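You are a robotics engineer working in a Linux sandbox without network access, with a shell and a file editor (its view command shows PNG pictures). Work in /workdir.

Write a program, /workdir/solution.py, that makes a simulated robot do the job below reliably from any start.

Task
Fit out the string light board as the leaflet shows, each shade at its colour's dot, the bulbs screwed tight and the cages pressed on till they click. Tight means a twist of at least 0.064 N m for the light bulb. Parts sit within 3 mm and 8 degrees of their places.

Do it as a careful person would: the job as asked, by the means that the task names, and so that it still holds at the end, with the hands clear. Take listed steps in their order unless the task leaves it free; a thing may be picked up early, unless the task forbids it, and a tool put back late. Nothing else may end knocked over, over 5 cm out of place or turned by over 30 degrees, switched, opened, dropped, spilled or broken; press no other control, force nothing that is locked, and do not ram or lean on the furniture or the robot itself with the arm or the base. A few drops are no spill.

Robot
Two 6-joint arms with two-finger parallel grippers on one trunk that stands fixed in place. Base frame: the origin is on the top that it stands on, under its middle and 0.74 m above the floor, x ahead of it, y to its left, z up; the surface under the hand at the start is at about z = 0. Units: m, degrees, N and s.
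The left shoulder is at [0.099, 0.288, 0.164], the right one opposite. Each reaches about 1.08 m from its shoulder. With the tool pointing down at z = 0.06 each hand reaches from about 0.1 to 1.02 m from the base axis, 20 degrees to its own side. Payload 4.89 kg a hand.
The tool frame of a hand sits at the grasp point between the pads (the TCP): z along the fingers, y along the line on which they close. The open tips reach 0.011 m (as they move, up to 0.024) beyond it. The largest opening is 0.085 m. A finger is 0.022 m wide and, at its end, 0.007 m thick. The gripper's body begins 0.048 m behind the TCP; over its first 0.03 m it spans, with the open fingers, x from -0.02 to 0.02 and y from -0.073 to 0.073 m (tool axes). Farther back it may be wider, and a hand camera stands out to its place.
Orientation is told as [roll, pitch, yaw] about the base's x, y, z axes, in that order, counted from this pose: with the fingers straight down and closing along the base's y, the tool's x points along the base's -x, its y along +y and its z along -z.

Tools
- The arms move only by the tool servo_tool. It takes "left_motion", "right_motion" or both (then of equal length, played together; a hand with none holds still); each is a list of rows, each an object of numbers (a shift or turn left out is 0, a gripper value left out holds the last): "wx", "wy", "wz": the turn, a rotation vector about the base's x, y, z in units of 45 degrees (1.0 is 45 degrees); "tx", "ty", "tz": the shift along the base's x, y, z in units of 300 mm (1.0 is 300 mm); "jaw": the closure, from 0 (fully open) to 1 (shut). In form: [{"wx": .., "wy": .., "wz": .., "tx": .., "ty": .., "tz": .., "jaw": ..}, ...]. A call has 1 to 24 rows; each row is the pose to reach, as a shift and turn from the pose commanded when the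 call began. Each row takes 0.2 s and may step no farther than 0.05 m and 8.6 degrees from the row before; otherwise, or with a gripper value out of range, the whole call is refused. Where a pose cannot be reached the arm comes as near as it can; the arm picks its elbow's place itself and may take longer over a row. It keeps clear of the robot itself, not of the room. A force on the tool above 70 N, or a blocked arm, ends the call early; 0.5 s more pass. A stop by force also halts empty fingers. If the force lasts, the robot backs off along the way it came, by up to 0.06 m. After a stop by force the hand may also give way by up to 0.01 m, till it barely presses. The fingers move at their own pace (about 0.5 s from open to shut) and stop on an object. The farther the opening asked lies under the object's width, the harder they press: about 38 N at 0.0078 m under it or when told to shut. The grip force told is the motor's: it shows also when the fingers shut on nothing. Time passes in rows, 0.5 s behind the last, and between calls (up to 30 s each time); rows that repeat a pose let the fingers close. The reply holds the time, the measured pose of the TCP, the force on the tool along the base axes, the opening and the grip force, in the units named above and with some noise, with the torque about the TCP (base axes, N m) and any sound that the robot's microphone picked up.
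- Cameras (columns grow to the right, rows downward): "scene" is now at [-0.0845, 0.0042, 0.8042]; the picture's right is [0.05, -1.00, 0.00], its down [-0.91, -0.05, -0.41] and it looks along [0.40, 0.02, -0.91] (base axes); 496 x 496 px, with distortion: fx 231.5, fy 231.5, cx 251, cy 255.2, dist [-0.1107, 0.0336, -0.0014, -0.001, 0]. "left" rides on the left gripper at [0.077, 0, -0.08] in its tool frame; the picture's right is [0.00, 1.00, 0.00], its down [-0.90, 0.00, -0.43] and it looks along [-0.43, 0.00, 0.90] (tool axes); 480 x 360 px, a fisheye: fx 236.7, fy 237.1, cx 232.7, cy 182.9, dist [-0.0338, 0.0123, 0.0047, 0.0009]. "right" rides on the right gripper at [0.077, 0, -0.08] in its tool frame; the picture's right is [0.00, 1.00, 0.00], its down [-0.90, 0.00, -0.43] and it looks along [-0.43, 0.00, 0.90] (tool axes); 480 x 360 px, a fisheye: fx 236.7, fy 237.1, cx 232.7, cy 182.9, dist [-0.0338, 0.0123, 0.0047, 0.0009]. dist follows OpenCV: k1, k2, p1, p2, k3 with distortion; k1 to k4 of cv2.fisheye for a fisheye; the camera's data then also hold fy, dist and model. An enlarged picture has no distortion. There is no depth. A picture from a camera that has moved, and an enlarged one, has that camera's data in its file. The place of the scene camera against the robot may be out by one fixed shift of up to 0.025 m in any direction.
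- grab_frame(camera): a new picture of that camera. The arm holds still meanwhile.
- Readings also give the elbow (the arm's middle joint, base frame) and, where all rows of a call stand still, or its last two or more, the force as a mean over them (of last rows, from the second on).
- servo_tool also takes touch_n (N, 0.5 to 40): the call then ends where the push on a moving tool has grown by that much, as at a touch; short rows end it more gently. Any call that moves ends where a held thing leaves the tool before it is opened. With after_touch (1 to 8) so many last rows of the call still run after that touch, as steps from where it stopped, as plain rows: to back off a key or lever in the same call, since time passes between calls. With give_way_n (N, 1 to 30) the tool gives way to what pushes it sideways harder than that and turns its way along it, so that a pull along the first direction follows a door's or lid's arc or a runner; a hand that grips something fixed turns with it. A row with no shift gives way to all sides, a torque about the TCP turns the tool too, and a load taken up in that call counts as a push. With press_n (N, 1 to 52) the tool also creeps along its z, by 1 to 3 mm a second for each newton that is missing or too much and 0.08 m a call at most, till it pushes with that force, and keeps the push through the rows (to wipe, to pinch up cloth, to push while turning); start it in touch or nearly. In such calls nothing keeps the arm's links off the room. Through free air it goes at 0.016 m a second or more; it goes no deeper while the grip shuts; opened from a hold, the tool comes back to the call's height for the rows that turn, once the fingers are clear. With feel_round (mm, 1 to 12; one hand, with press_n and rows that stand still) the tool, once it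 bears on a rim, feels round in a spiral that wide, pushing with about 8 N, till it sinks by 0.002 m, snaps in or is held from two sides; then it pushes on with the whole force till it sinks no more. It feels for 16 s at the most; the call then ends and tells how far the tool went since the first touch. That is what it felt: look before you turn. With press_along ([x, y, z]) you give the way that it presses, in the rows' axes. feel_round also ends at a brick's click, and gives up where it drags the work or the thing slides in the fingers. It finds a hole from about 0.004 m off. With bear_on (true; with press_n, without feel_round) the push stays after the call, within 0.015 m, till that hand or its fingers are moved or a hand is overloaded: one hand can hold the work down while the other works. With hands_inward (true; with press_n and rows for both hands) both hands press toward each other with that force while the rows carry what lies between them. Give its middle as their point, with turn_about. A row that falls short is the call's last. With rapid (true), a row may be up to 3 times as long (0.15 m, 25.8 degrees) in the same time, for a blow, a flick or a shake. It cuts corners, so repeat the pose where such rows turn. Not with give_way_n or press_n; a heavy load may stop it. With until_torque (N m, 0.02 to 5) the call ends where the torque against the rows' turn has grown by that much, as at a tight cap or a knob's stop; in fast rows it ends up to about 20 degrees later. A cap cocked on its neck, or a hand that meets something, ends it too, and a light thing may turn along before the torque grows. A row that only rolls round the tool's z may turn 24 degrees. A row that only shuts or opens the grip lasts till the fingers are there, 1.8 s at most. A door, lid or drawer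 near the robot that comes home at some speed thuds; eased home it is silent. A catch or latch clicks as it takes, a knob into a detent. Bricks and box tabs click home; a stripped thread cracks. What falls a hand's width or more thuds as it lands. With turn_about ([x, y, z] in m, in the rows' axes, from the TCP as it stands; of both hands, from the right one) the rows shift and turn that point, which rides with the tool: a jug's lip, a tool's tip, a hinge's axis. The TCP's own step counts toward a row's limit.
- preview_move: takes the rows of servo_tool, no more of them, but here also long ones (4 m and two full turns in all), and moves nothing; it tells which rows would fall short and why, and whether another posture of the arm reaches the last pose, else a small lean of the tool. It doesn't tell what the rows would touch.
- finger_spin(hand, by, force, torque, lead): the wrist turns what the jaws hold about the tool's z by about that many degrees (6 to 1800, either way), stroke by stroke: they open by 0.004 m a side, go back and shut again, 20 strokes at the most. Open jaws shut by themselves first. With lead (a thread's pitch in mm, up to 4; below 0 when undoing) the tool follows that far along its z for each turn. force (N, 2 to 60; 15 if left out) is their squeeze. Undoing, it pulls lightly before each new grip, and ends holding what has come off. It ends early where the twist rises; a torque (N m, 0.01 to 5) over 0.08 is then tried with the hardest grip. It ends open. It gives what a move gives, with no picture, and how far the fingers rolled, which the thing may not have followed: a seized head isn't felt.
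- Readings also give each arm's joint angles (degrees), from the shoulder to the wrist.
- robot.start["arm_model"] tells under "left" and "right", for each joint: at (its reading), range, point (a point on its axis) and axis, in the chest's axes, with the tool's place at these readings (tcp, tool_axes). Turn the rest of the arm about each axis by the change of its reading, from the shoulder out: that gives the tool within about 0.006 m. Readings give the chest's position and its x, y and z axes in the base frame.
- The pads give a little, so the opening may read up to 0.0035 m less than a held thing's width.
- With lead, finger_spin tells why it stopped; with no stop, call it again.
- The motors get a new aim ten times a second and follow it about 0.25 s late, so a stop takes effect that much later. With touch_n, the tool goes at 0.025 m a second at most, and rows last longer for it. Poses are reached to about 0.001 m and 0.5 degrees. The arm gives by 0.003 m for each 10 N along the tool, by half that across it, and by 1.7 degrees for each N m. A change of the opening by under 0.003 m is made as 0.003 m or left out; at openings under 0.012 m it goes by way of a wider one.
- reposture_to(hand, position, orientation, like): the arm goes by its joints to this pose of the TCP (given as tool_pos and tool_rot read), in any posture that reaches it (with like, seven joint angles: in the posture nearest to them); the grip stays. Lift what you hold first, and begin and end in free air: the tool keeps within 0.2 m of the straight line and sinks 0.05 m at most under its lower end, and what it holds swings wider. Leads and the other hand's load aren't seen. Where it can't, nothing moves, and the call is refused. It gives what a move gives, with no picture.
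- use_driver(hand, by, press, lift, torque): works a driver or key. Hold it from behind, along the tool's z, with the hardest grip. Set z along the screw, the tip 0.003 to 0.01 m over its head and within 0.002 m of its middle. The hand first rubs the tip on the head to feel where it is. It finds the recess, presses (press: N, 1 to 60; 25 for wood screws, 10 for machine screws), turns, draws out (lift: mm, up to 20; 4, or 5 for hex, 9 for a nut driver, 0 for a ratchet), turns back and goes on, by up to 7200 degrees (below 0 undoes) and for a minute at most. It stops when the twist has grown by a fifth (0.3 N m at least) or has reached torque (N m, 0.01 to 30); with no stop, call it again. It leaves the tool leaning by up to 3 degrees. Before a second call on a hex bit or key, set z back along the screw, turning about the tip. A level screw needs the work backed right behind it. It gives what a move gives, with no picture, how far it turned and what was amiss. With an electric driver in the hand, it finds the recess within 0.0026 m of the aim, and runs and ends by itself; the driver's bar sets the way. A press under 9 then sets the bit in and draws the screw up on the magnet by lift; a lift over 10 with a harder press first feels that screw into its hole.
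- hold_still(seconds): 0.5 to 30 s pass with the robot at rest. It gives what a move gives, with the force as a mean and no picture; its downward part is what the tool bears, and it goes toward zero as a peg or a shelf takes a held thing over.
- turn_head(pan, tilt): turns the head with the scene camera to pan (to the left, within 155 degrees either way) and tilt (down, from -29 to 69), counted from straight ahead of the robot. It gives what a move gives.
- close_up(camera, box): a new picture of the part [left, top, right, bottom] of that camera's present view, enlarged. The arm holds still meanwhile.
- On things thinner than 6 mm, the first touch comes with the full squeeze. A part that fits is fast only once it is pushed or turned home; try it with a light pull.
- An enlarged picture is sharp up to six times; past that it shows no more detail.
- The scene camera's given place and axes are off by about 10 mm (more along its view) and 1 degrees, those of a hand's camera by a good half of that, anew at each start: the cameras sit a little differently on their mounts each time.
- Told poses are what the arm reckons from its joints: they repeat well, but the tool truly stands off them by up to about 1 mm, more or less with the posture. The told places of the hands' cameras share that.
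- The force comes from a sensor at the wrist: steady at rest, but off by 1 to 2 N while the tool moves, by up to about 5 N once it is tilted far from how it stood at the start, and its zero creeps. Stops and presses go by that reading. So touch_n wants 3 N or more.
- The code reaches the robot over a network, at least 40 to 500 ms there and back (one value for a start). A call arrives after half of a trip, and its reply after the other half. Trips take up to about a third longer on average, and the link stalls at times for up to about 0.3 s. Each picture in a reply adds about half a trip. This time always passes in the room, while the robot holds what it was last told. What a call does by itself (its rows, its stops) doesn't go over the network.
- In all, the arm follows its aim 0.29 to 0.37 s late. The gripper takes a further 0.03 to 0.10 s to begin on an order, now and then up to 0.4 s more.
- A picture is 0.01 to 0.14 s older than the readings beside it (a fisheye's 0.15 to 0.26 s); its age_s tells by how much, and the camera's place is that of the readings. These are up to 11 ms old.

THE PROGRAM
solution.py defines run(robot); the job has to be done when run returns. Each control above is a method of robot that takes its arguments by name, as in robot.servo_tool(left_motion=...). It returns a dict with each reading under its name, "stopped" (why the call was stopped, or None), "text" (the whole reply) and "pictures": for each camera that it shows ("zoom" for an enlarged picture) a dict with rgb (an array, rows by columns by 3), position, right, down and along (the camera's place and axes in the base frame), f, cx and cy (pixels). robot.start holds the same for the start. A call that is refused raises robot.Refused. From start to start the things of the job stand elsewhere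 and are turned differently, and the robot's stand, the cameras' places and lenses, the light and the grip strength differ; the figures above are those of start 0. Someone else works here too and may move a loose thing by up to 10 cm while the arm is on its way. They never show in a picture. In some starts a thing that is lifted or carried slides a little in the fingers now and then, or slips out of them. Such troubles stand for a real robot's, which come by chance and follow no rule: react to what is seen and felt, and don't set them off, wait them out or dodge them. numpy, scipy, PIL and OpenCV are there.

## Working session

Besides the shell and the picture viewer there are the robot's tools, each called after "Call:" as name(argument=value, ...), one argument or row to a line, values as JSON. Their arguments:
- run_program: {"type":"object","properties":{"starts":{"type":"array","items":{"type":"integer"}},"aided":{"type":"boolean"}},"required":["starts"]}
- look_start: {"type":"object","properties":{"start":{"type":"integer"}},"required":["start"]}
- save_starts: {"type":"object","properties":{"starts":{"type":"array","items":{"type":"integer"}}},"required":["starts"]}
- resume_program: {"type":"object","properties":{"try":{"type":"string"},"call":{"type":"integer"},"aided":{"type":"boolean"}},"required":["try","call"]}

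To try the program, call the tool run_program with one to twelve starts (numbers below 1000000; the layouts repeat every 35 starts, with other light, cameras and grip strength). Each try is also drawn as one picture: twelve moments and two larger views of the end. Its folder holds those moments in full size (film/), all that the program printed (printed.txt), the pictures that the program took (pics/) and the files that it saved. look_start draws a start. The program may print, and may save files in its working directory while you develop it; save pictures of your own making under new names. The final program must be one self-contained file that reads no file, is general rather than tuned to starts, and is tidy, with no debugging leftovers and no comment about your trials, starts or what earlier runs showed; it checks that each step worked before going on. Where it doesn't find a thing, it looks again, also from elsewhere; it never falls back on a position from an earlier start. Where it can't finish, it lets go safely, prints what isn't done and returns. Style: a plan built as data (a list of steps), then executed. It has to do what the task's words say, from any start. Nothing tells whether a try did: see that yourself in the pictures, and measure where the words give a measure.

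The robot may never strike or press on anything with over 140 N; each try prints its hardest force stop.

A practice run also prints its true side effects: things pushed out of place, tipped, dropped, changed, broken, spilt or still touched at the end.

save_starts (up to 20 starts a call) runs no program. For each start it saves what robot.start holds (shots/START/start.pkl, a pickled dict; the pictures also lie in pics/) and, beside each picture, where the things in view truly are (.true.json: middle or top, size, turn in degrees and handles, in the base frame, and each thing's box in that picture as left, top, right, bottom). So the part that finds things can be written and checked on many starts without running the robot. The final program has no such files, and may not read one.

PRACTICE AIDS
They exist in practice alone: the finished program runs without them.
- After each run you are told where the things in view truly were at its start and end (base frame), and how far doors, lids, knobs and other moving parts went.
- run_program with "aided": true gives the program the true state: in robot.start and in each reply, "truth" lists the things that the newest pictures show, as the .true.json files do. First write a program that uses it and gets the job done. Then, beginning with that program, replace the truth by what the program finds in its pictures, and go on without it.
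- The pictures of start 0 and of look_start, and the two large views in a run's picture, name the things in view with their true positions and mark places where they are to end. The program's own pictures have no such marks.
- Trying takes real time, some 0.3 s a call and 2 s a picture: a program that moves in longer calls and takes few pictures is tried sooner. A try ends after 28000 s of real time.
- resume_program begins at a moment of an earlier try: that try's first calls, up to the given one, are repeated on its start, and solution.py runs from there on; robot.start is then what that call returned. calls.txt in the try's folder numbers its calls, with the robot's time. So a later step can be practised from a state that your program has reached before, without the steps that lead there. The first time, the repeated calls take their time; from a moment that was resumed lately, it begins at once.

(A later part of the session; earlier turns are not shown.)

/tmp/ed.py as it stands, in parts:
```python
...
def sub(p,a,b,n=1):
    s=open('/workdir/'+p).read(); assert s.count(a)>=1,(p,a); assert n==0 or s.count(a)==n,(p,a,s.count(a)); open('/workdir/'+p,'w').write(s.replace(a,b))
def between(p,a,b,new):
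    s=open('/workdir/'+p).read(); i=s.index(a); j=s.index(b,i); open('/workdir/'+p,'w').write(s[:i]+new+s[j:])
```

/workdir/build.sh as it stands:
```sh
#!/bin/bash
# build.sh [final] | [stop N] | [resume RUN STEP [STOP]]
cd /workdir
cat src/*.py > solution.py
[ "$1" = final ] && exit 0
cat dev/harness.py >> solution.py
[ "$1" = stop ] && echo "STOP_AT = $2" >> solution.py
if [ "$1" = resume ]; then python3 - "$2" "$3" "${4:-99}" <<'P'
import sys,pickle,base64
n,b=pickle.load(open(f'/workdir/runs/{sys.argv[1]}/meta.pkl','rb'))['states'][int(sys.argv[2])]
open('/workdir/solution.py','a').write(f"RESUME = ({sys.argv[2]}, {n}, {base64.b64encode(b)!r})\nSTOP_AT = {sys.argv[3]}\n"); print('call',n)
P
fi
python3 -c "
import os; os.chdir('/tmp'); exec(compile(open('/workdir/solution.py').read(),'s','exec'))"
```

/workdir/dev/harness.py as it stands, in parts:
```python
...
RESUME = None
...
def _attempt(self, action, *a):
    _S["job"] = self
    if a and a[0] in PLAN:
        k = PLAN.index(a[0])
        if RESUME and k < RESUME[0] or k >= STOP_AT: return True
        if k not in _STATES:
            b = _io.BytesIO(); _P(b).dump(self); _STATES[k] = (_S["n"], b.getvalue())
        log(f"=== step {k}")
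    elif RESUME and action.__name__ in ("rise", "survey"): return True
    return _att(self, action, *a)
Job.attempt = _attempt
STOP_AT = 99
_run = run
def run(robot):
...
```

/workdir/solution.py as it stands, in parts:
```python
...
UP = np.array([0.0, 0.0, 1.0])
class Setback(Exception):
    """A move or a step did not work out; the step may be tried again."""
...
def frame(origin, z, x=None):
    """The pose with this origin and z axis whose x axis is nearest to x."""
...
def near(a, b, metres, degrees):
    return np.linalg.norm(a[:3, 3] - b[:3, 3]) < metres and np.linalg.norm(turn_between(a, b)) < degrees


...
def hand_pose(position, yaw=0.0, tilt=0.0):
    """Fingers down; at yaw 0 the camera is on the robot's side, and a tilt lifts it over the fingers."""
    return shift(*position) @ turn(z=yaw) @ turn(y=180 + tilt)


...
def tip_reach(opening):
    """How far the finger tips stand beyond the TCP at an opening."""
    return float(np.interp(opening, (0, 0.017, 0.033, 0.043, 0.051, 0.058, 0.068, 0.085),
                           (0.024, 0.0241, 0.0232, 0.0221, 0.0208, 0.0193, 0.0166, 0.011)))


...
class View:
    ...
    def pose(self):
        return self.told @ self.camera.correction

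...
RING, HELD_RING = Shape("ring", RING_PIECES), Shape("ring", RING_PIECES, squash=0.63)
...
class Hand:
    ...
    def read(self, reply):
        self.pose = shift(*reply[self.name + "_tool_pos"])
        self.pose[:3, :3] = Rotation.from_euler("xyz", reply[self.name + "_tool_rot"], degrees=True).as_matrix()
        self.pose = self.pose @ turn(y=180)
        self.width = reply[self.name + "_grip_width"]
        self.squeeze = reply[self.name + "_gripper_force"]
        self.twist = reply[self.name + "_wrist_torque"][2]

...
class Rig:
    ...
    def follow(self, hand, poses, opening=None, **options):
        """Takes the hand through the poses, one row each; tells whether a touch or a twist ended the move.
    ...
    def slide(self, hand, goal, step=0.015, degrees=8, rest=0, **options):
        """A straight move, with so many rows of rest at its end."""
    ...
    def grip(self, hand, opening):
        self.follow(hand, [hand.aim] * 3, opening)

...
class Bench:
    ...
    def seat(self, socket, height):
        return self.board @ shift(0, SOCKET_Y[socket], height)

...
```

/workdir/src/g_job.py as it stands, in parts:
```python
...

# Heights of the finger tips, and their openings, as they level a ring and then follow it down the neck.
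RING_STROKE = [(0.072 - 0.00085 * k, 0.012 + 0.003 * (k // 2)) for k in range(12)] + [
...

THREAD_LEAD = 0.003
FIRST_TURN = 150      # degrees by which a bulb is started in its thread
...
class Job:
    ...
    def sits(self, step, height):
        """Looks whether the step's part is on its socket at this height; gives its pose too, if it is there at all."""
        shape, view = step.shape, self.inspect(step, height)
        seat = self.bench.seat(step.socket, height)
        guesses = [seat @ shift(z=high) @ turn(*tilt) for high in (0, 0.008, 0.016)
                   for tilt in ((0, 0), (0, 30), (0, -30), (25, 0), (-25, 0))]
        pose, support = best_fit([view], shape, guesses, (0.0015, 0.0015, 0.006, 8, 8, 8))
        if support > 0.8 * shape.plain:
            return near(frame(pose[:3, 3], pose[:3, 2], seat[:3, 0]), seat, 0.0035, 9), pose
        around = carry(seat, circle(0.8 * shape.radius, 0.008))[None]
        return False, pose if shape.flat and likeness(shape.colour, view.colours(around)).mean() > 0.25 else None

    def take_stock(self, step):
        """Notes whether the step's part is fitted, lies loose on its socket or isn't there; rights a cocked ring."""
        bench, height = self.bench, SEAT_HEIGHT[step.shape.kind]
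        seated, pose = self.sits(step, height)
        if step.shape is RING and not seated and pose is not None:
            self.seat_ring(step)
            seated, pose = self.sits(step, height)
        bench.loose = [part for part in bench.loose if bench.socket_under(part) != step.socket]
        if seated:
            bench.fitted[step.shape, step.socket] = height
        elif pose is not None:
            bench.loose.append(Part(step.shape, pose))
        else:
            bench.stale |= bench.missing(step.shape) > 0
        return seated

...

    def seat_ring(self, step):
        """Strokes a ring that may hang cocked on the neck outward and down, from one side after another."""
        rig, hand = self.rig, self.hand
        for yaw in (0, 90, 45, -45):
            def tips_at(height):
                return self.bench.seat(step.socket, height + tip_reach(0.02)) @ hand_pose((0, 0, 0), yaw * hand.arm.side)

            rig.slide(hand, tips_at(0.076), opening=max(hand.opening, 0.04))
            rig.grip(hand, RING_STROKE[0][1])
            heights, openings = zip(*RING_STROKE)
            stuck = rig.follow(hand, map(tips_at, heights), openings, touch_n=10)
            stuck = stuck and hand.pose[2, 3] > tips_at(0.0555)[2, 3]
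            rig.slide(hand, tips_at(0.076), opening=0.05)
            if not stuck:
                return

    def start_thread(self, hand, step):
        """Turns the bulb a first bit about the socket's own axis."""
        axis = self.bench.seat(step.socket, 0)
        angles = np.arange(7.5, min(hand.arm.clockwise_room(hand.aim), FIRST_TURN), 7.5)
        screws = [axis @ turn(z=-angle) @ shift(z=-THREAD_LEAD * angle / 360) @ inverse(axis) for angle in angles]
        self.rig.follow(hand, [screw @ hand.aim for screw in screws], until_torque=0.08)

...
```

```bash
cd /workdir && grep -h -A4 "sits ring" runs/02[01]_start*/log.txt | grep -c "" ; for r in 020_start2 020_start4 020_start7 021_start2 021_start4 021_start7; do echo == $r; grep -B1 -e "-> " runs/$r/log.txt | grep "fit ring" | cut -c1-140; done
```

```text
593
== 020_start2
  81  167.3      fit ring sup0.78 at(370.5,99.4,49.3) tilt1.3 moved(-0.1,-0.2,0.3) err(0.5,-0.6,0.3) tilt0 yaw-45.0
  98  196.4      fit ring sup0.83 at(371.0,20.5,49.0) tilt1.8 moved(0.3,-1.2,-0.0) err(-0.0,-0.5,-0.0) tilt0 yaw-135.0
 113  221.9      fit ring sup0.90 at(371.3,-57.8,57.8) tilt24.8 moved(0.5,-1.7,8.7) err(1.3,0.2,-0.2) tilt26 yaw20.0
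 119  238.7      fit ring sup0.88 at(370.9,-56.5,55.1) tilt6.6 moved(0.4,-0.3,6.0) err(0.9,-0.5,-0.9) tilt14 yaw14.0
 125  255.2      fit ring sup0.89 at(370.9,-56.4,55.0) tilt6.0 moved(0.4,-0.2,6.0) err(0.9,-0.4,-1.0) tilt14 yaw14.0
 128  259.7      fit ring sup0.88 at(370.8,-56.4,55.2) tilt16.9 moved(0.2,-0.2,6.2) err(0.8,-0.4,-0.8) tilt14 yaw14.0
 134  276.3      fit ring sup0.85 at(371.1,-56.6,54.8) tilt5.5 moved(0.5,-0.2,5.8) err(1.1,-0.6,-1.2) tilt14 yaw14.0
 140  293.1      fit ring sup0.87 at(371.0,-56.5,55.1) tilt5.1 moved(0.4,-0.3,6.1) err(1.0,-0.5,-0.9) tilt14 yaw14.0
 150  309.5      fit ring sup0.88 at(371.1,-56.3,54.6) tilt6.3 moved(0.4,-0.2,5.6) err(1.1,-0.3,-0.4) tilt13 yaw14.0
 156  326.2      fit ring sup0.86 at(371.1,-56.5,54.8) tilt6.1 moved(0.4,-0.2,5.7) err(1.1,-0.5,-0.2) tilt13 yaw14.0
 162  342.9      fit ring sup0.86 at(370.8,-56.5,55.0) tilt16.9 moved(0.2,-0.2,5.9) err(0.8,-0.5,0.0) tilt13 yaw14.0
 172  359.8      fit ring sup0.87 at(370.9,-56.5,54.6) tilt6.4 moved(0.4,-0.2,5.6) err(0.9,-0.5,-0.4) tilt13 yaw14.0
 178  376.3      fit ring sup0.85 at(370.9,-56.5,54.7) tilt5.7 moved(0.4,-0.3,5.6) err(0.9,-0.5,-0.3) tilt13 yaw14.0
 184  392.8      fit ring sup0.87 at(370.9,-56.4,54.5) tilt5.6 moved(0.4,-0.2,5.5) err(0.9,-0.4,-0.5) tilt13 yaw14.0
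 194  409.4      fit ring sup0.86 at(370.9,-56.3,54.2) tilt6.8 moved(0.4,-0.2,5.2) err(0.9,-0.3,-0.8) tilt13 yaw14.0
 200  425.9      fit ring sup0.88 at(370.6,-56.2,54.5) tilt16.5 moved(0.2,-0.1,5.4) err(0.6,-0.2,-0.5) tilt13 yaw14.0
 206  442.7      fit ring sup0.88 at(370.7,-56.3,54.4) tilt16.2 moved(0.2,-0.1,5.4) err(0.7,-0.3,-0.6) tilt13 yaw14.0
 216  459.6      fit ring sup0.86 at(370.7,-56.1,54.2) tilt6.4 moved(0.3,-0.1,5.2) err(0.7,-0.1,-0.8) tilt12 yaw15.0
 222  476.1      fit ring sup0.85 at(371.0,-56.2,54.2) tilt6.7 moved(0.3,-0.1,5.1) err(1.0,-0.2,-0.8) tilt12 yaw15.0
 228  492.6      fit ring sup0.86 at(371.0,-56.2,54.1) tilt6.9 moved(0.3,-0.0,5.1) err(1.0,-0.2,-0.9) tilt12 yaw15.0
 238  509.2      fit ring sup0.81 at(370.6,-55.7,48.8) tilt2.1 moved(-0.1,0.6,-0.2) err(0.6,0.3,-0.2) tilt0 yaw16.0
 253  535.3      fit ring sup0.92 at(370.0,-136.3,56.9) tilt25.7 moved(-0.8,-1.7,7.8) err(1.0,-0.3,-1.1) tilt31 yaw-74.0
 259  552.1      fit ring sup0.84 at(370.6,-133.4,48.8) tilt2.4 moved(0.0,1.1,-0.3) err(0.6,-0.4,-0.2) tilt0 yaw-84.0
 274  580.4      fit ring sup0.82 at(370.8,-212.4,49.0) tilt1.8 moved(0.1,-0.0,0.0) err(0.8,-0.4,0.0) tilt0 yaw-71.0
== 020_start4
  80  150.2      fit ring sup0.88 at(359.1,138.5,57.4) tilt29.9 moved(-0.2,-2.6,8.4) err(0.1,0.5,-0.6) tilt35 yaw63.0
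  86  165.5      fit ring sup0.17 at(362.7,142.0,59.5) tilt24.4 moved(0.1,-0.6,10.4) err(-0.3,12.0,5.5) tilt61 yaw87.0
  92  181.1      fit ring sup0.05 at(362.8,142.1,55.7) tilt25.4 moved(-0.2,-0.2,6.7) err(-31.2,57.1,31.7) tilt180 yaw4.0
  95  185.2      fit ring sup0.05 at(362.5,142.5,46.3) tilt0.7 moved(-0.3,-0.0,-2.7) err(-31.5,57.5,22.3) tilt180 yaw4.0
 166  338.9      fit ring sup0.80 at(364.1,141.0,55.9) tilt30.2 moved(-0.5,-1.6,7.0) err(3.1,0.0,-2.1) tilt32 yaw-112.0
 172  354.4      fit ring sup0.82 at(364.5,142.8,49.7) tilt0.8 moved(-0.3,0.1,0.7) err(1.5,-0.2,0.7) tilt0 yaw-120.0
 187  376.4      fit ring sup0.82 at(363.1,62.7,58.6) tilt29.3 moved(-0.2,-1.8,9.6) err(1.1,-0.3,1.6) tilt30 yaw172.0
 193  391.9      fit ring sup0.78 at(362.8,65.8,49.2) tilt2.3 moved(-0.2,1.3,0.2) err(1.8,-0.2,0.2) tilt0 yaw177.0
 210  417.3      fit ring sup0.92 at(361.9,-15.3,58.3) tilt28.4 moved(0.4,-2.0,9.3) err(1.9,-0.3,0.3) tilt28 yaw-161.0
 216  432.6      fit ring sup0.84 at(360.8,-12.7,48.7) tilt2.0 moved(-0.4,0.6,-0.3) err(1.8,-0.7,-0.3) tilt0 yaw-172.0
 291  604.8      fit ring sup0.72 at(360.0,-93.7,64.2) tilt26.8 moved(0.1,-2.3,15.2) err(1.0,-0.7,6.2) tilt31 yaw24.0
 297  620.4      fit ring sup0.83 at(359.3,-91.0,49.1) tilt1.4 moved(-0.4,0.2,0.1) err(1.3,0.0,0.1) tilt0 yaw16.0
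== 020_start7
  79  148.7      fit ring sup0.91 at(358.5,99.1,58.1) tilt25.6 moved(-1.1,2.4,9.1) err(0.5,1.1,-0.9) tilt30 yaw66.0
  85  164.5      fit ring sup0.22 at(361.7,98.2,48.0) tilt30.2 moved(-0.1,0.5,-1.0) err(3.7,-6.8,-9.0) tilt44 yaw57.0
  91  179.9      fit ring sup0.21 at(361.1,98.0,66.6) tilt29.7 moved(0.1,0.4,17.6) err(2.1,-10.0,11.6) tilt56 yaw37.0
  94  184.0      fit ring sup0.20 at(361.4,97.7,66.5) tilt29.3 moved(0.1,0.3,17.5) err(2.4,-10.3,11.5) tilt56 yaw37.0
 100  199.4      fit ring sup0.07 at(361.1,97.2,48.9) tilt25.0 moved(-0.0,-0.2,-0.1) err(23.1,-39.8,24.9) tilt180 yaw9.0
 169  350.7      fit ring sup0.52 at(360.9,94.2,55.9) tilt24.6 moved(0.3,-1.4,6.9) err(2.9,1.2,-2.1) tilt36 yaw11.0
 175  366.3      fit ring sup0.17 at(361.2,95.6,52.0) tilt25.6 moved(0.1,-0.2,3.0) err(0.2,10.6,-2.0) tilt58 yaw23.0
 181  382.1      fit ring sup0.19 at(361.1,95.1,59.8) tilt29.7 moved(0.1,-0.7,10.8) err(-1.9,14.1,8.8) tilt72 yaw15.0
 184  386.1      fit ring sup0.17 at(361.3,95.9,63.7) tilt23.9 moved(-0.0,0.4,14.7) err(-1.7,14.9,12.7) tilt72 yaw15.0
 190  401.8      fit ring sup0.05 at(361.1,95.5,47.8) tilt25.3 moved(-0.1,-0.0,-1.2) err(23.1,-41.5,23.8) tilt180 yaw9.0
 257  556.2      fit ring sup0.70 at(360.9,93.6,55.7) tilt3.5 moved(-0.3,-2.1,6.7) err(0.9,-0.4,-2.3) tilt34 yaw-106.0
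 263  571.7      fit ring sup0.81 at(361.2,96.8,49.9) tilt1.0 moved(-0.0,1.1,0.8) err(-0.8,-1.2,0.9) tilt0 yaw-94.0
 278  595.3      fit ring sup0.64 at(360.3,15.4,55.9) tilt25.2 moved(0.3,-2.2,6.9) err(1.3,-0.6,-2.1) tilt34 yaw-116.0
 284  610.8      fit ring sup0.84 at(359.8,17.2,56.5) tilt17.2 moved(-0.1,-0.4,7.5) err(-0.2,-0.8,0.5) tilt14 yaw-121.0
 290  626.4      fit ring sup0.83 at(359.8,17.5,56.2) tilt16.5 moved(-0.2,-0.3,7.2) err(-0.2,-0.5,0.2) tilt13 yaw-121.0
 293  630.5      fit ring sup0.84 at(359.6,17.5,56.2) tilt16.3 moved(-0.2,-0.4,7.2) err(-0.4,-0.5,0.2) tilt13 yaw-121.0
 299  646.0      fit ring sup0.84 at(359.4,17.3,57.9) tilt3.4 moved(-0.6,-0.5,8.9) err(-0.6,-0.7,1.9) tilt13 yaw-121.0
 305  661.6      fit ring sup0.83 at(359.6,17.3,56.2) tilt16.9 moved(-0.2,-0.3,7.2) err(-0.4,-0.7,0.2) tilt13 yaw-121.0
 315  676.6      fit ring sup0.86 at(360.6,17.2,54.8) tilt5.2 moved(0.5,-0.4,5.8) err(0.6,-0.8,-1.2) tilt13 yaw-120.0
 321  691.8      fit ring sup0.84 at(359.6,17.0,56.1) tilt16.2 moved(-0.2,-0.3,7.1) err(-0.4,-1.0,0.1) tilt13 yaw-120.0
 327  707.3      fit ring sup0.86 at(359.7,17.0,56.3) tilt5.7 moved(-0.1,-0.4,7.3) err(-0.3,-1.0,0.3) tilt13 yaw-120.0
 337  722.0      fit ring sup0.84 at(359.7,16.7,55.8) tilt17.3 moved(-0.4,-0.2,6.8) err(-0.3,-1.3,0.8) tilt11 yaw-119.0
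 343  737.5      fit ring sup0.86 at(359.7,16.9,54.7) tilt16.3 moved(0.2,-0.2,5.7) err(-0.3,-1.1,-0.3) tilt11 yaw-119.0
 349  752.8      fit ring sup0.84 at(360.1,16.8,54.8) tilt16.8 moved(0.2,-0.2,5.7) err(0.1,-1.2,-0.2) tilt11 yaw-119.0
 359  767.9      fit ring sup0.78 at(360.0,17.2,49.0) tilt2.0 moved(-0.0,0.5,0.0) err(-0.0,-0.8,0.0) tilt0 yaw-118.0
== 021_start2
  82  174.1      fit ring sup0.80 at(370.3,100.9,48.5) tilt2.8 moved(-0.3,1.2,-0.5) err(0.3,-0.1,-0.5) tilt0 yaw-45.0
 106  224.0      fit ring sup0.82 at(371.4,22.5,49.4) tilt1.7 moved(0.7,1.0,0.4) err(0.4,-0.5,0.4) tilt0 yaw-136.0
 124  256.8      fit ring sup0.82 at(370.4,-56.3,48.8) tilt2.3 moved(-0.2,0.1,-0.3) err(0.4,-0.3,-0.2) tilt0 yaw19.0
 144  293.1      fit ring sup0.84 at(369.5,-135.6,49.0) tilt1.3 moved(-1.1,-0.9,-0.0) err(0.5,-0.6,0.0) tilt0 yaw-91.0
 170  350.9      fit ring sup0.78 at(370.4,-213.0,48.6) tilt2.9 moved(-0.3,-0.6,-0.5) err(0.4,-0.0,-0.4) tilt0 yaw-71.0
== 021_start4
  86  170.4      fit ring sup0.83 at(358.0,139.5,49.2) tilt1.5 moved(-0.7,0.2,0.2) err(-0.0,-0.5,0.2) tilt0 yaw70.0
 104  200.3      fit ring sup0.45 at(357.7,60.3,58.4) tilt24.1 moved(-0.2,-1.3,9.4) err(-0.3,2.3,0.4) tilt35 yaw-160.0
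 110  210.3      fit ring sup0.54 at(357.7,59.7,58.2) tilt25.6 moved(-0.1,-1.8,9.2) err(-0.3,1.7,0.2) tilt35 yaw-160.0
 113  214.4      fit ring sup0.54 at(357.3,60.5,59.8) tilt25.1 moved(-0.6,-1.3,10.8) err(-0.7,2.5,1.8) tilt35 yaw-160.0
 119  224.5      fit ring sup0.76 at(357.8,59.4,57.9) tilt26.3 moved(-0.1,-2.1,8.9) err(-0.2,0.4,-0.1) tilt35 yaw-160.0
 133  248.2      fit ring sup0.47 at(357.5,60.6,60.4) tilt24.7 moved(-0.5,-1.0,11.4) err(-0.5,1.6,2.4) tilt35 yaw-161.0
 139  258.2      fit ring sup0.67 at(357.7,59.7,57.7) tilt25.3 moved(-0.0,-1.8,8.7) err(-0.3,0.7,-0.3) tilt35 yaw-161.0
 153  281.3      fit ring sup0.73 at(357.7,59.5,57.9) tilt26.0 moved(-0.1,-2.1,8.8) err(-0.3,0.5,-0.1) tilt35 yaw-161.0
 159  291.9      fit ring sup0.76 at(357.8,59.3,57.6) tilt26.9 moved(-0.1,-2.3,8.6) err(-0.2,0.3,-0.4) tilt35 yaw-161.0
 171  312.2      fit ring sup0.81 at(357.3,59.5,57.5) tilt26.7 moved(-0.1,-2.3,8.5) err(0.3,0.5,-0.5) tilt35 yaw-160.0
 177  322.4      fit ring sup0.66 at(357.2,60.2,57.9) tilt24.1 moved(-0.2,-1.6,8.9) err(-0.8,1.2,-0.1) tilt35 yaw-161.0
 191  345.3      fit ring sup0.74 at(357.4,59.7,57.8) tilt26.3 moved(-0.1,-2.1,8.8) err(0.4,0.7,-0.2) tilt34 yaw-161.0
 197  355.4      fit ring sup0.78 at(357.2,59.2,57.5) tilt26.0 moved(-0.1,-2.3,8.5) err(0.2,0.2,-0.5) tilt34 yaw-161.0
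 209  376.1      fit ring sup0.48 at(357.3,60.2,58.3) tilt25.1 moved(-0.2,-1.5,9.3) err(0.3,1.2,0.3) tilt35 yaw-161.0
 215  386.4      fit ring sup0.79 at(357.4,59.3,57.4) tilt26.5 moved(-0.0,-2.3,8.5) err(-0.6,0.3,-0.6) tilt34 yaw-161.0
 227  407.1      fit ring sup0.84 at(357.1,59.2,57.3) tilt27.9 moved(0.1,-2.5,8.3) err(0.1,0.2,-0.7) tilt35 yaw-161.0
 233  417.2      fit ring sup0.65 at(356.6,60.0,57.9) tilt26.5 moved(-0.2,-1.9,8.9) err(-0.4,1.0,-0.1) tilt35 yaw-162.0
 263  476.1      fit ring sup0.86 at(358.7,-16.4,49.0) tilt34.4 moved(0.4,-0.1,0.0) err(1.7,-0.4,0.0) tilt0 yaw-117.0
 269  486.2      fit ring sup0.86 at(358.6,-16.3,49.1) tilt34.2 moved(0.4,-0.1,0.0) err(1.6,-0.3,0.1) tilt0 yaw-117.0
== 021_start7
  82  157.9      fit ring sup0.94 at(360.2,99.4,57.4) tilt31.7 moved(0.1,2.9,8.4) err(1.2,0.4,-0.6) tilt34 yaw69.0
  88  168.6      fit ring sup0.96 at(360.1,99.3,57.3) tilt30.9 moved(0.1,2.8,8.3) err(1.1,0.3,-0.7) tilt35 yaw68.0
  91  172.7      fit ring sup0.95 at(360.1,99.4,57.2) tilt31.3 moved(0.1,2.8,8.2) err(1.1,0.4,-0.8) tilt35 yaw68.0
 109  213.3      fit ring sup0.80 at(360.0,96.6,49.8) tilt0.9 moved(0.1,0.1,0.8) err(0.0,0.6,0.8) tilt0 yaw80.0
 131  256.7      fit ring sup0.84 at(358.1,17.8,48.8) tilt2.3 moved(-1.1,-0.8,-0.2) err(1.1,0.8,-0.2) tilt0 yaw178.0
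 151  288.4      fit ring sup0.84 at(357.9,-60.6,50.5) tilt33.4 moved(-0.2,-1.2,1.4) err(-0.1,1.4,1.5) tilt0 yaw-136.0
 157  298.5      fit ring sup0.84 at(357.9,-60.6,50.8) tilt33.4 moved(-0.3,-1.2,1.8) err(-0.1,1.4,1.8) tilt0 yaw-136.0
 160  302.6      fit ring sup0.81 at(358.4,-60.8,49.0) tilt31.8 moved(0.1,-1.3,-0.0) err(0.4,1.2,0.0) tilt0 yaw-136.0
 166  312.9      fit ring sup0.80 at(358.3,-60.8,49.0) tilt2.1 moved(0.1,-1.5,-0.1) err(0.3,1.2,-0.0) tilt0 yaw-136.0
 189  357.9      fit ring sup0.68 at(356.4,-141.1,57.5) tilt25.4 moved(-0.0,-2.1,8.5) err(-0.6,0.9,-0.5) tilt35 yaw13.0
 195  368.4      fit ring sup0.40 at(356.4,-140.8,58.6) tilt22.5 moved(-0.1,-1.5,9.5) err(-0.6,1.2,0.6) tilt35 yaw13.0
 198  372.6      fit ring sup0.41 at(356.6,-140.8,58.5) tilt22.9 moved(-0.0,-1.6,9.4) err(-0.4,1.2,0.5) tilt35 yaw13.0
 216  410.9      fit ring sup0.82 at(356.4,-138.6,49.5) tilt1.1 moved(0.0,0.7,0.5) err(-0.6,-1.6,0.5) tilt0 yaw7.0
 234  441.5      fit ring sup0.81 at(355.0,-217.5,49.1) tilt1.2 moved(-0.7,-0.4,0.1) err(-0.0,-1.5,0.1) tilt0 yaw-115.0
```

```bash
cd /workdir && cat dev/lib.py; cat tools/brief.sh; cat /tmp/ed.py
```

```text
import os; os.environ["OMP_NUM_THREADS"]=os.environ["OPENBLAS_NUM_THREADS"]="1"
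import pickle,glob,sys,os
src=''.join(open(f).read() for f in sorted(glob.glob('/workdir/src/*.py')))
exec(compile(src,'sol','exec'))
np.set_printoptions(precision=4,suppress=True,linewidth=170)
def sheet(ims,cols,out='/tmp/m.png',scale=1):
    h=max(i.shape[0] for i in ims); w=max(i.shape[1] for i in ims); rows=-(-len(ims)//cols)
    W=np.zeros((rows*h,cols*w,3),np.uint8)
    for k,i in enumerate(ims):
        if i.dtype!=np.uint8: i=np.clip(i*255,0,255).astype(np.uint8)
        if i.ndim==2: i=np.dstack([i]*3)
        W[k//cols*h:k//cols*h+i.shape[0],k%cols*w:k%cols*w+i.shape[1]]=i
    if scale!=1: W=cv2.resize(W,None,fx=scale,fy=scale,interpolation=cv2.INTER_AREA if scale<1 else cv2.INTER_CUBIC)
    cv2.imwrite(out,W[...,::-1])
def load_survey(s,run='010'):
    class R: start=pickle.load(open(f'/workdir/shots/{s}/start.pkl','rb'))
    rig=Rig(R); D=pickle.load(open(f'/workdir/runs/{run}_start{s}/data.pkl','rb')); V=[]; T={}
    for h in rig.hands: h.aim=hand_pose((0.4,0.55*h.arm.side,0.36))
    for hn,pose,w,c,tr in D['views']:
        h=rig.hands[hn=='right']; h.pose=pose; h.width=w
        V.append(View(c,h.camera,pose,rig.blockers(h)))
        for t in tr or []: T[(t['name'],tuple(np.round(t['centre'],2)))]=t
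    return rig,V,list(T.values())
def draw(view,items,scale=2):
    im=cv2.resize(view.picture['rgb'],None,fx=scale,fy=scale,interpolation=cv2.INTER_CUBIC)
    for pts,col in items:
        u,v=project(view.picture,carry(inverse(view.pose),pts))
        for a,b in zip(u,v):
            if abs(a)<2e3 and abs(b)<2e3: cv2.circle(im,(int((a+0.5)*scale*16-8),int((b+0.5)*scale*16-8)),12,col,-1,cv2.LINE_AA,4)
    return im
def outl(view,shape,pose):
    p=carry(pose,shape.outline(carry(inverse(pose),view.origin))[0]); return p[view.sees(p)]
def load_log(run,s):
    class R: start=pickle.load(open(f'/workdir/shots/{s}/start.pkl','rb'))
    rig=Rig(R); out=[]
    for i,(t,r) in enumerate(pickle.load(open(f'/workdir/runs/{run}_start{s}/log.pkl','rb'))):
        if 'left_tool_pos' in r:
            rig.read(r)
            for h in rig.hands: h.aim=h.pose
        for k,c in (r.get('pictures') or {}).items():
            if k=='scene': continue
            h=min(rig.hands,key=lambda h:np.linalg.norm((h.pose@h.camera.mount)[:3,3]-c['position']))
            v=View(c,h.camera,h.pose,rig.blockers(h)); v.hand=h; v.index=i; v.truth=r.get('truth'); v.kind=k; v.width=h.width; out.append(v)
    return rig,out
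def calibrated(rig,s):
    _,V=load_log('006',s); boards={}
    for h in rig.hands:
        W=[v for v in V if v.hand.name==h.name and v.kind!='zoom'][-12:]
        sc,B=find_flat([W[8],W[11]],BOARD_BLOTS,(0.16,0.27))
        P,ag=calibrate(W,[match([v],BOARD_BLOTS[1:],[B],0.016,(0.06,0.18),0.0015)[0][1] for v in W]); P,ag=calibrate(W,[P]*len(W))
        h.camera.correction=W[0].camera.correction; boards[h.name]=P
    return boards
def tpose(t):
    return frame(t['centre'],UP)
NAMES={RING:'ring',HELD_RING:'heldring',BULB:'bulb',CAGE:'cage',**{v:k for k,v in SHADES.items()}}; BYNAME={v:k for k,v in NAMES.items()}
def load_meta(run):
    M=pickle.load(open(f'/workdir/runs/{run}/meta.pkl','rb'))['meta']
    files=[f for f in sorted(glob.glob(f'/workdir/runs/{run}/pics/*.png'),key=lambda f:int(os.path.basename(f).split('_')[0])) if not os.path.basename(f).startswith('000_')]
    files=files[len(files)-len(M):] if len(files)>=len(M) else None
    for m,f in zip(M,files): m['file']=f
    return M
def view_of(m):
    cam=Camera.__new__(Camera); cam.correction=m['correction']
    return View(dict(m['picture'],rgb=cv2.imread(m['file'])[...,::-1].copy()),cam,m['tool'],m['blockers'].astype(float))
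def truth_near(m,kind,p):
    c=[t for t in m['truth'] if kind in t['name']]
    return min(c,key=lambda t:np.linalg.norm(np.array(t['centre'])-p)) if c else None
#!/bin/bash
# brief.sh RUN [FROM_STEP] [LINES]
awk -v k="=== step ${2:-0}\$" '$0 ~ k {f=1} f' /workdir/runs/$1/log.txt | grep -E "===|fit (ring|shade|bulb|cage)|SETBACK|seat_ring|FEEL|->|put_down|hand_over|survey|REFUSED" | sed -E 's/^ *([0-9]+) +[0-9.]+ +/\1 /; s/ yaw[-0-9.]+//; s/moved/mv/' | cut -c1-120 | head -${3:-60}
import re
def sub(p,a,b,n=1):
    s=open('/workdir/'+p).read(); assert s.count(a)>=1,(p,a); assert n==0 or s.count(a)==n,(p,a,s.count(a)); open('/workdir/'+p,'w').write(s.replace(a,b))
def between(p,a,b,new):
    s=open('/workdir/'+p).read(); i=s.index(a); j=s.index(b,i); open('/workdir/'+p,'w').write(s[:i]+new+s[j:])
```

```bash
cd /workdir && cat > /tmp/e1.py <<'E'
exec(open('/tmp/ed.py').read())
G='src/g_job.py'
between(G,"# Heights of the finger tips, and their","THREAD_LEAD =","")
between(G,"    def seat_ring(self, step):","    def start_thread",'''    def seat_ring(self, step, yaws):
        """Levels a ring that hangs cocked on the neck by spreading the finger tips on it, then follows it down."""
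        rig, hand = self.rig, self.hand
        for yaw in yaws:
            def tips_at(height):
                return self.bench.seat(step.socket, height + tip_reach(0.02)) @ hand_pose((0, 0, 0), yaw * hand.arm.side)

            rig.slide(hand, tips_at(0.075), opening=max(hand.opening, 0.04))
            rig.grip(hand, 0.012)
            if rig.slide(hand, tips_at(0.065), 0.001, touch_n=3):
                rig.follow(hand, [hand.aim] * 10, np.arange(0.015, 0.028, 0.003).repeat(2), press_n=4)
                hand.aim = hand.pose
            rig.follow(hand, [hand.aim], 0.027)
            stuck = rig.slide(hand, tips_at(0.054), 0.0014, touch_n=10) and hand.pose[2, 3] > tips_at(0.0555)[2, 3]
            rig.slide(hand, tips_at(0.076), opening=0.05)
            if not stuck:
                return

''')
sub(G,"""            self.seat_ring(step)
            seated, pose""","""            self.seat_ring(step, (90, 45, -45, 0))
            seated, pose""")
sub(G,"""            self.seat_ring(step)
        if not self.take""","""            self.seat_ring(step, (0, 90, 45, -45))
        if not self.take""")
sub(G,"""            return near(frame(pose[:3, 3], pose[:3, 2], seat[:3, 0]), seat, 0.0035, 9), pose
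""","""            return near(frame(pose[:3, 3], UP if shape.flat else pose[:3, 2], seat[:3, 0]), seat, 0.0033, 9), pose
""")
sub(G,"""        if seated:
            bench.fitted[step.shape, step.socket] = height
        elif pose is not None:""","""        if seated:
            bench.fitted[step.shape, step.socket] = height
        elif pose is not None and step.shape is RING:
            raise Setback("the ring hangs on the neck")
        elif pose is not None:""")
H='dev/harness.py'
sub(H,"if RESUME and k < RESUME[0] or k >= STOP_AT: return True","if RESUME and k < RESUME[0] or k >= STOP_AT or a[0].socket not in ONLY: return True")
sub(H,"STOP_AT = 99\n","STOP_AT, ONLY = 99, range(5)\n")
E
python3 /tmp/e1.py && ./build.sh && echo "ONLY = (1, 2)" >> solution.py
```

```text
(no output)
```

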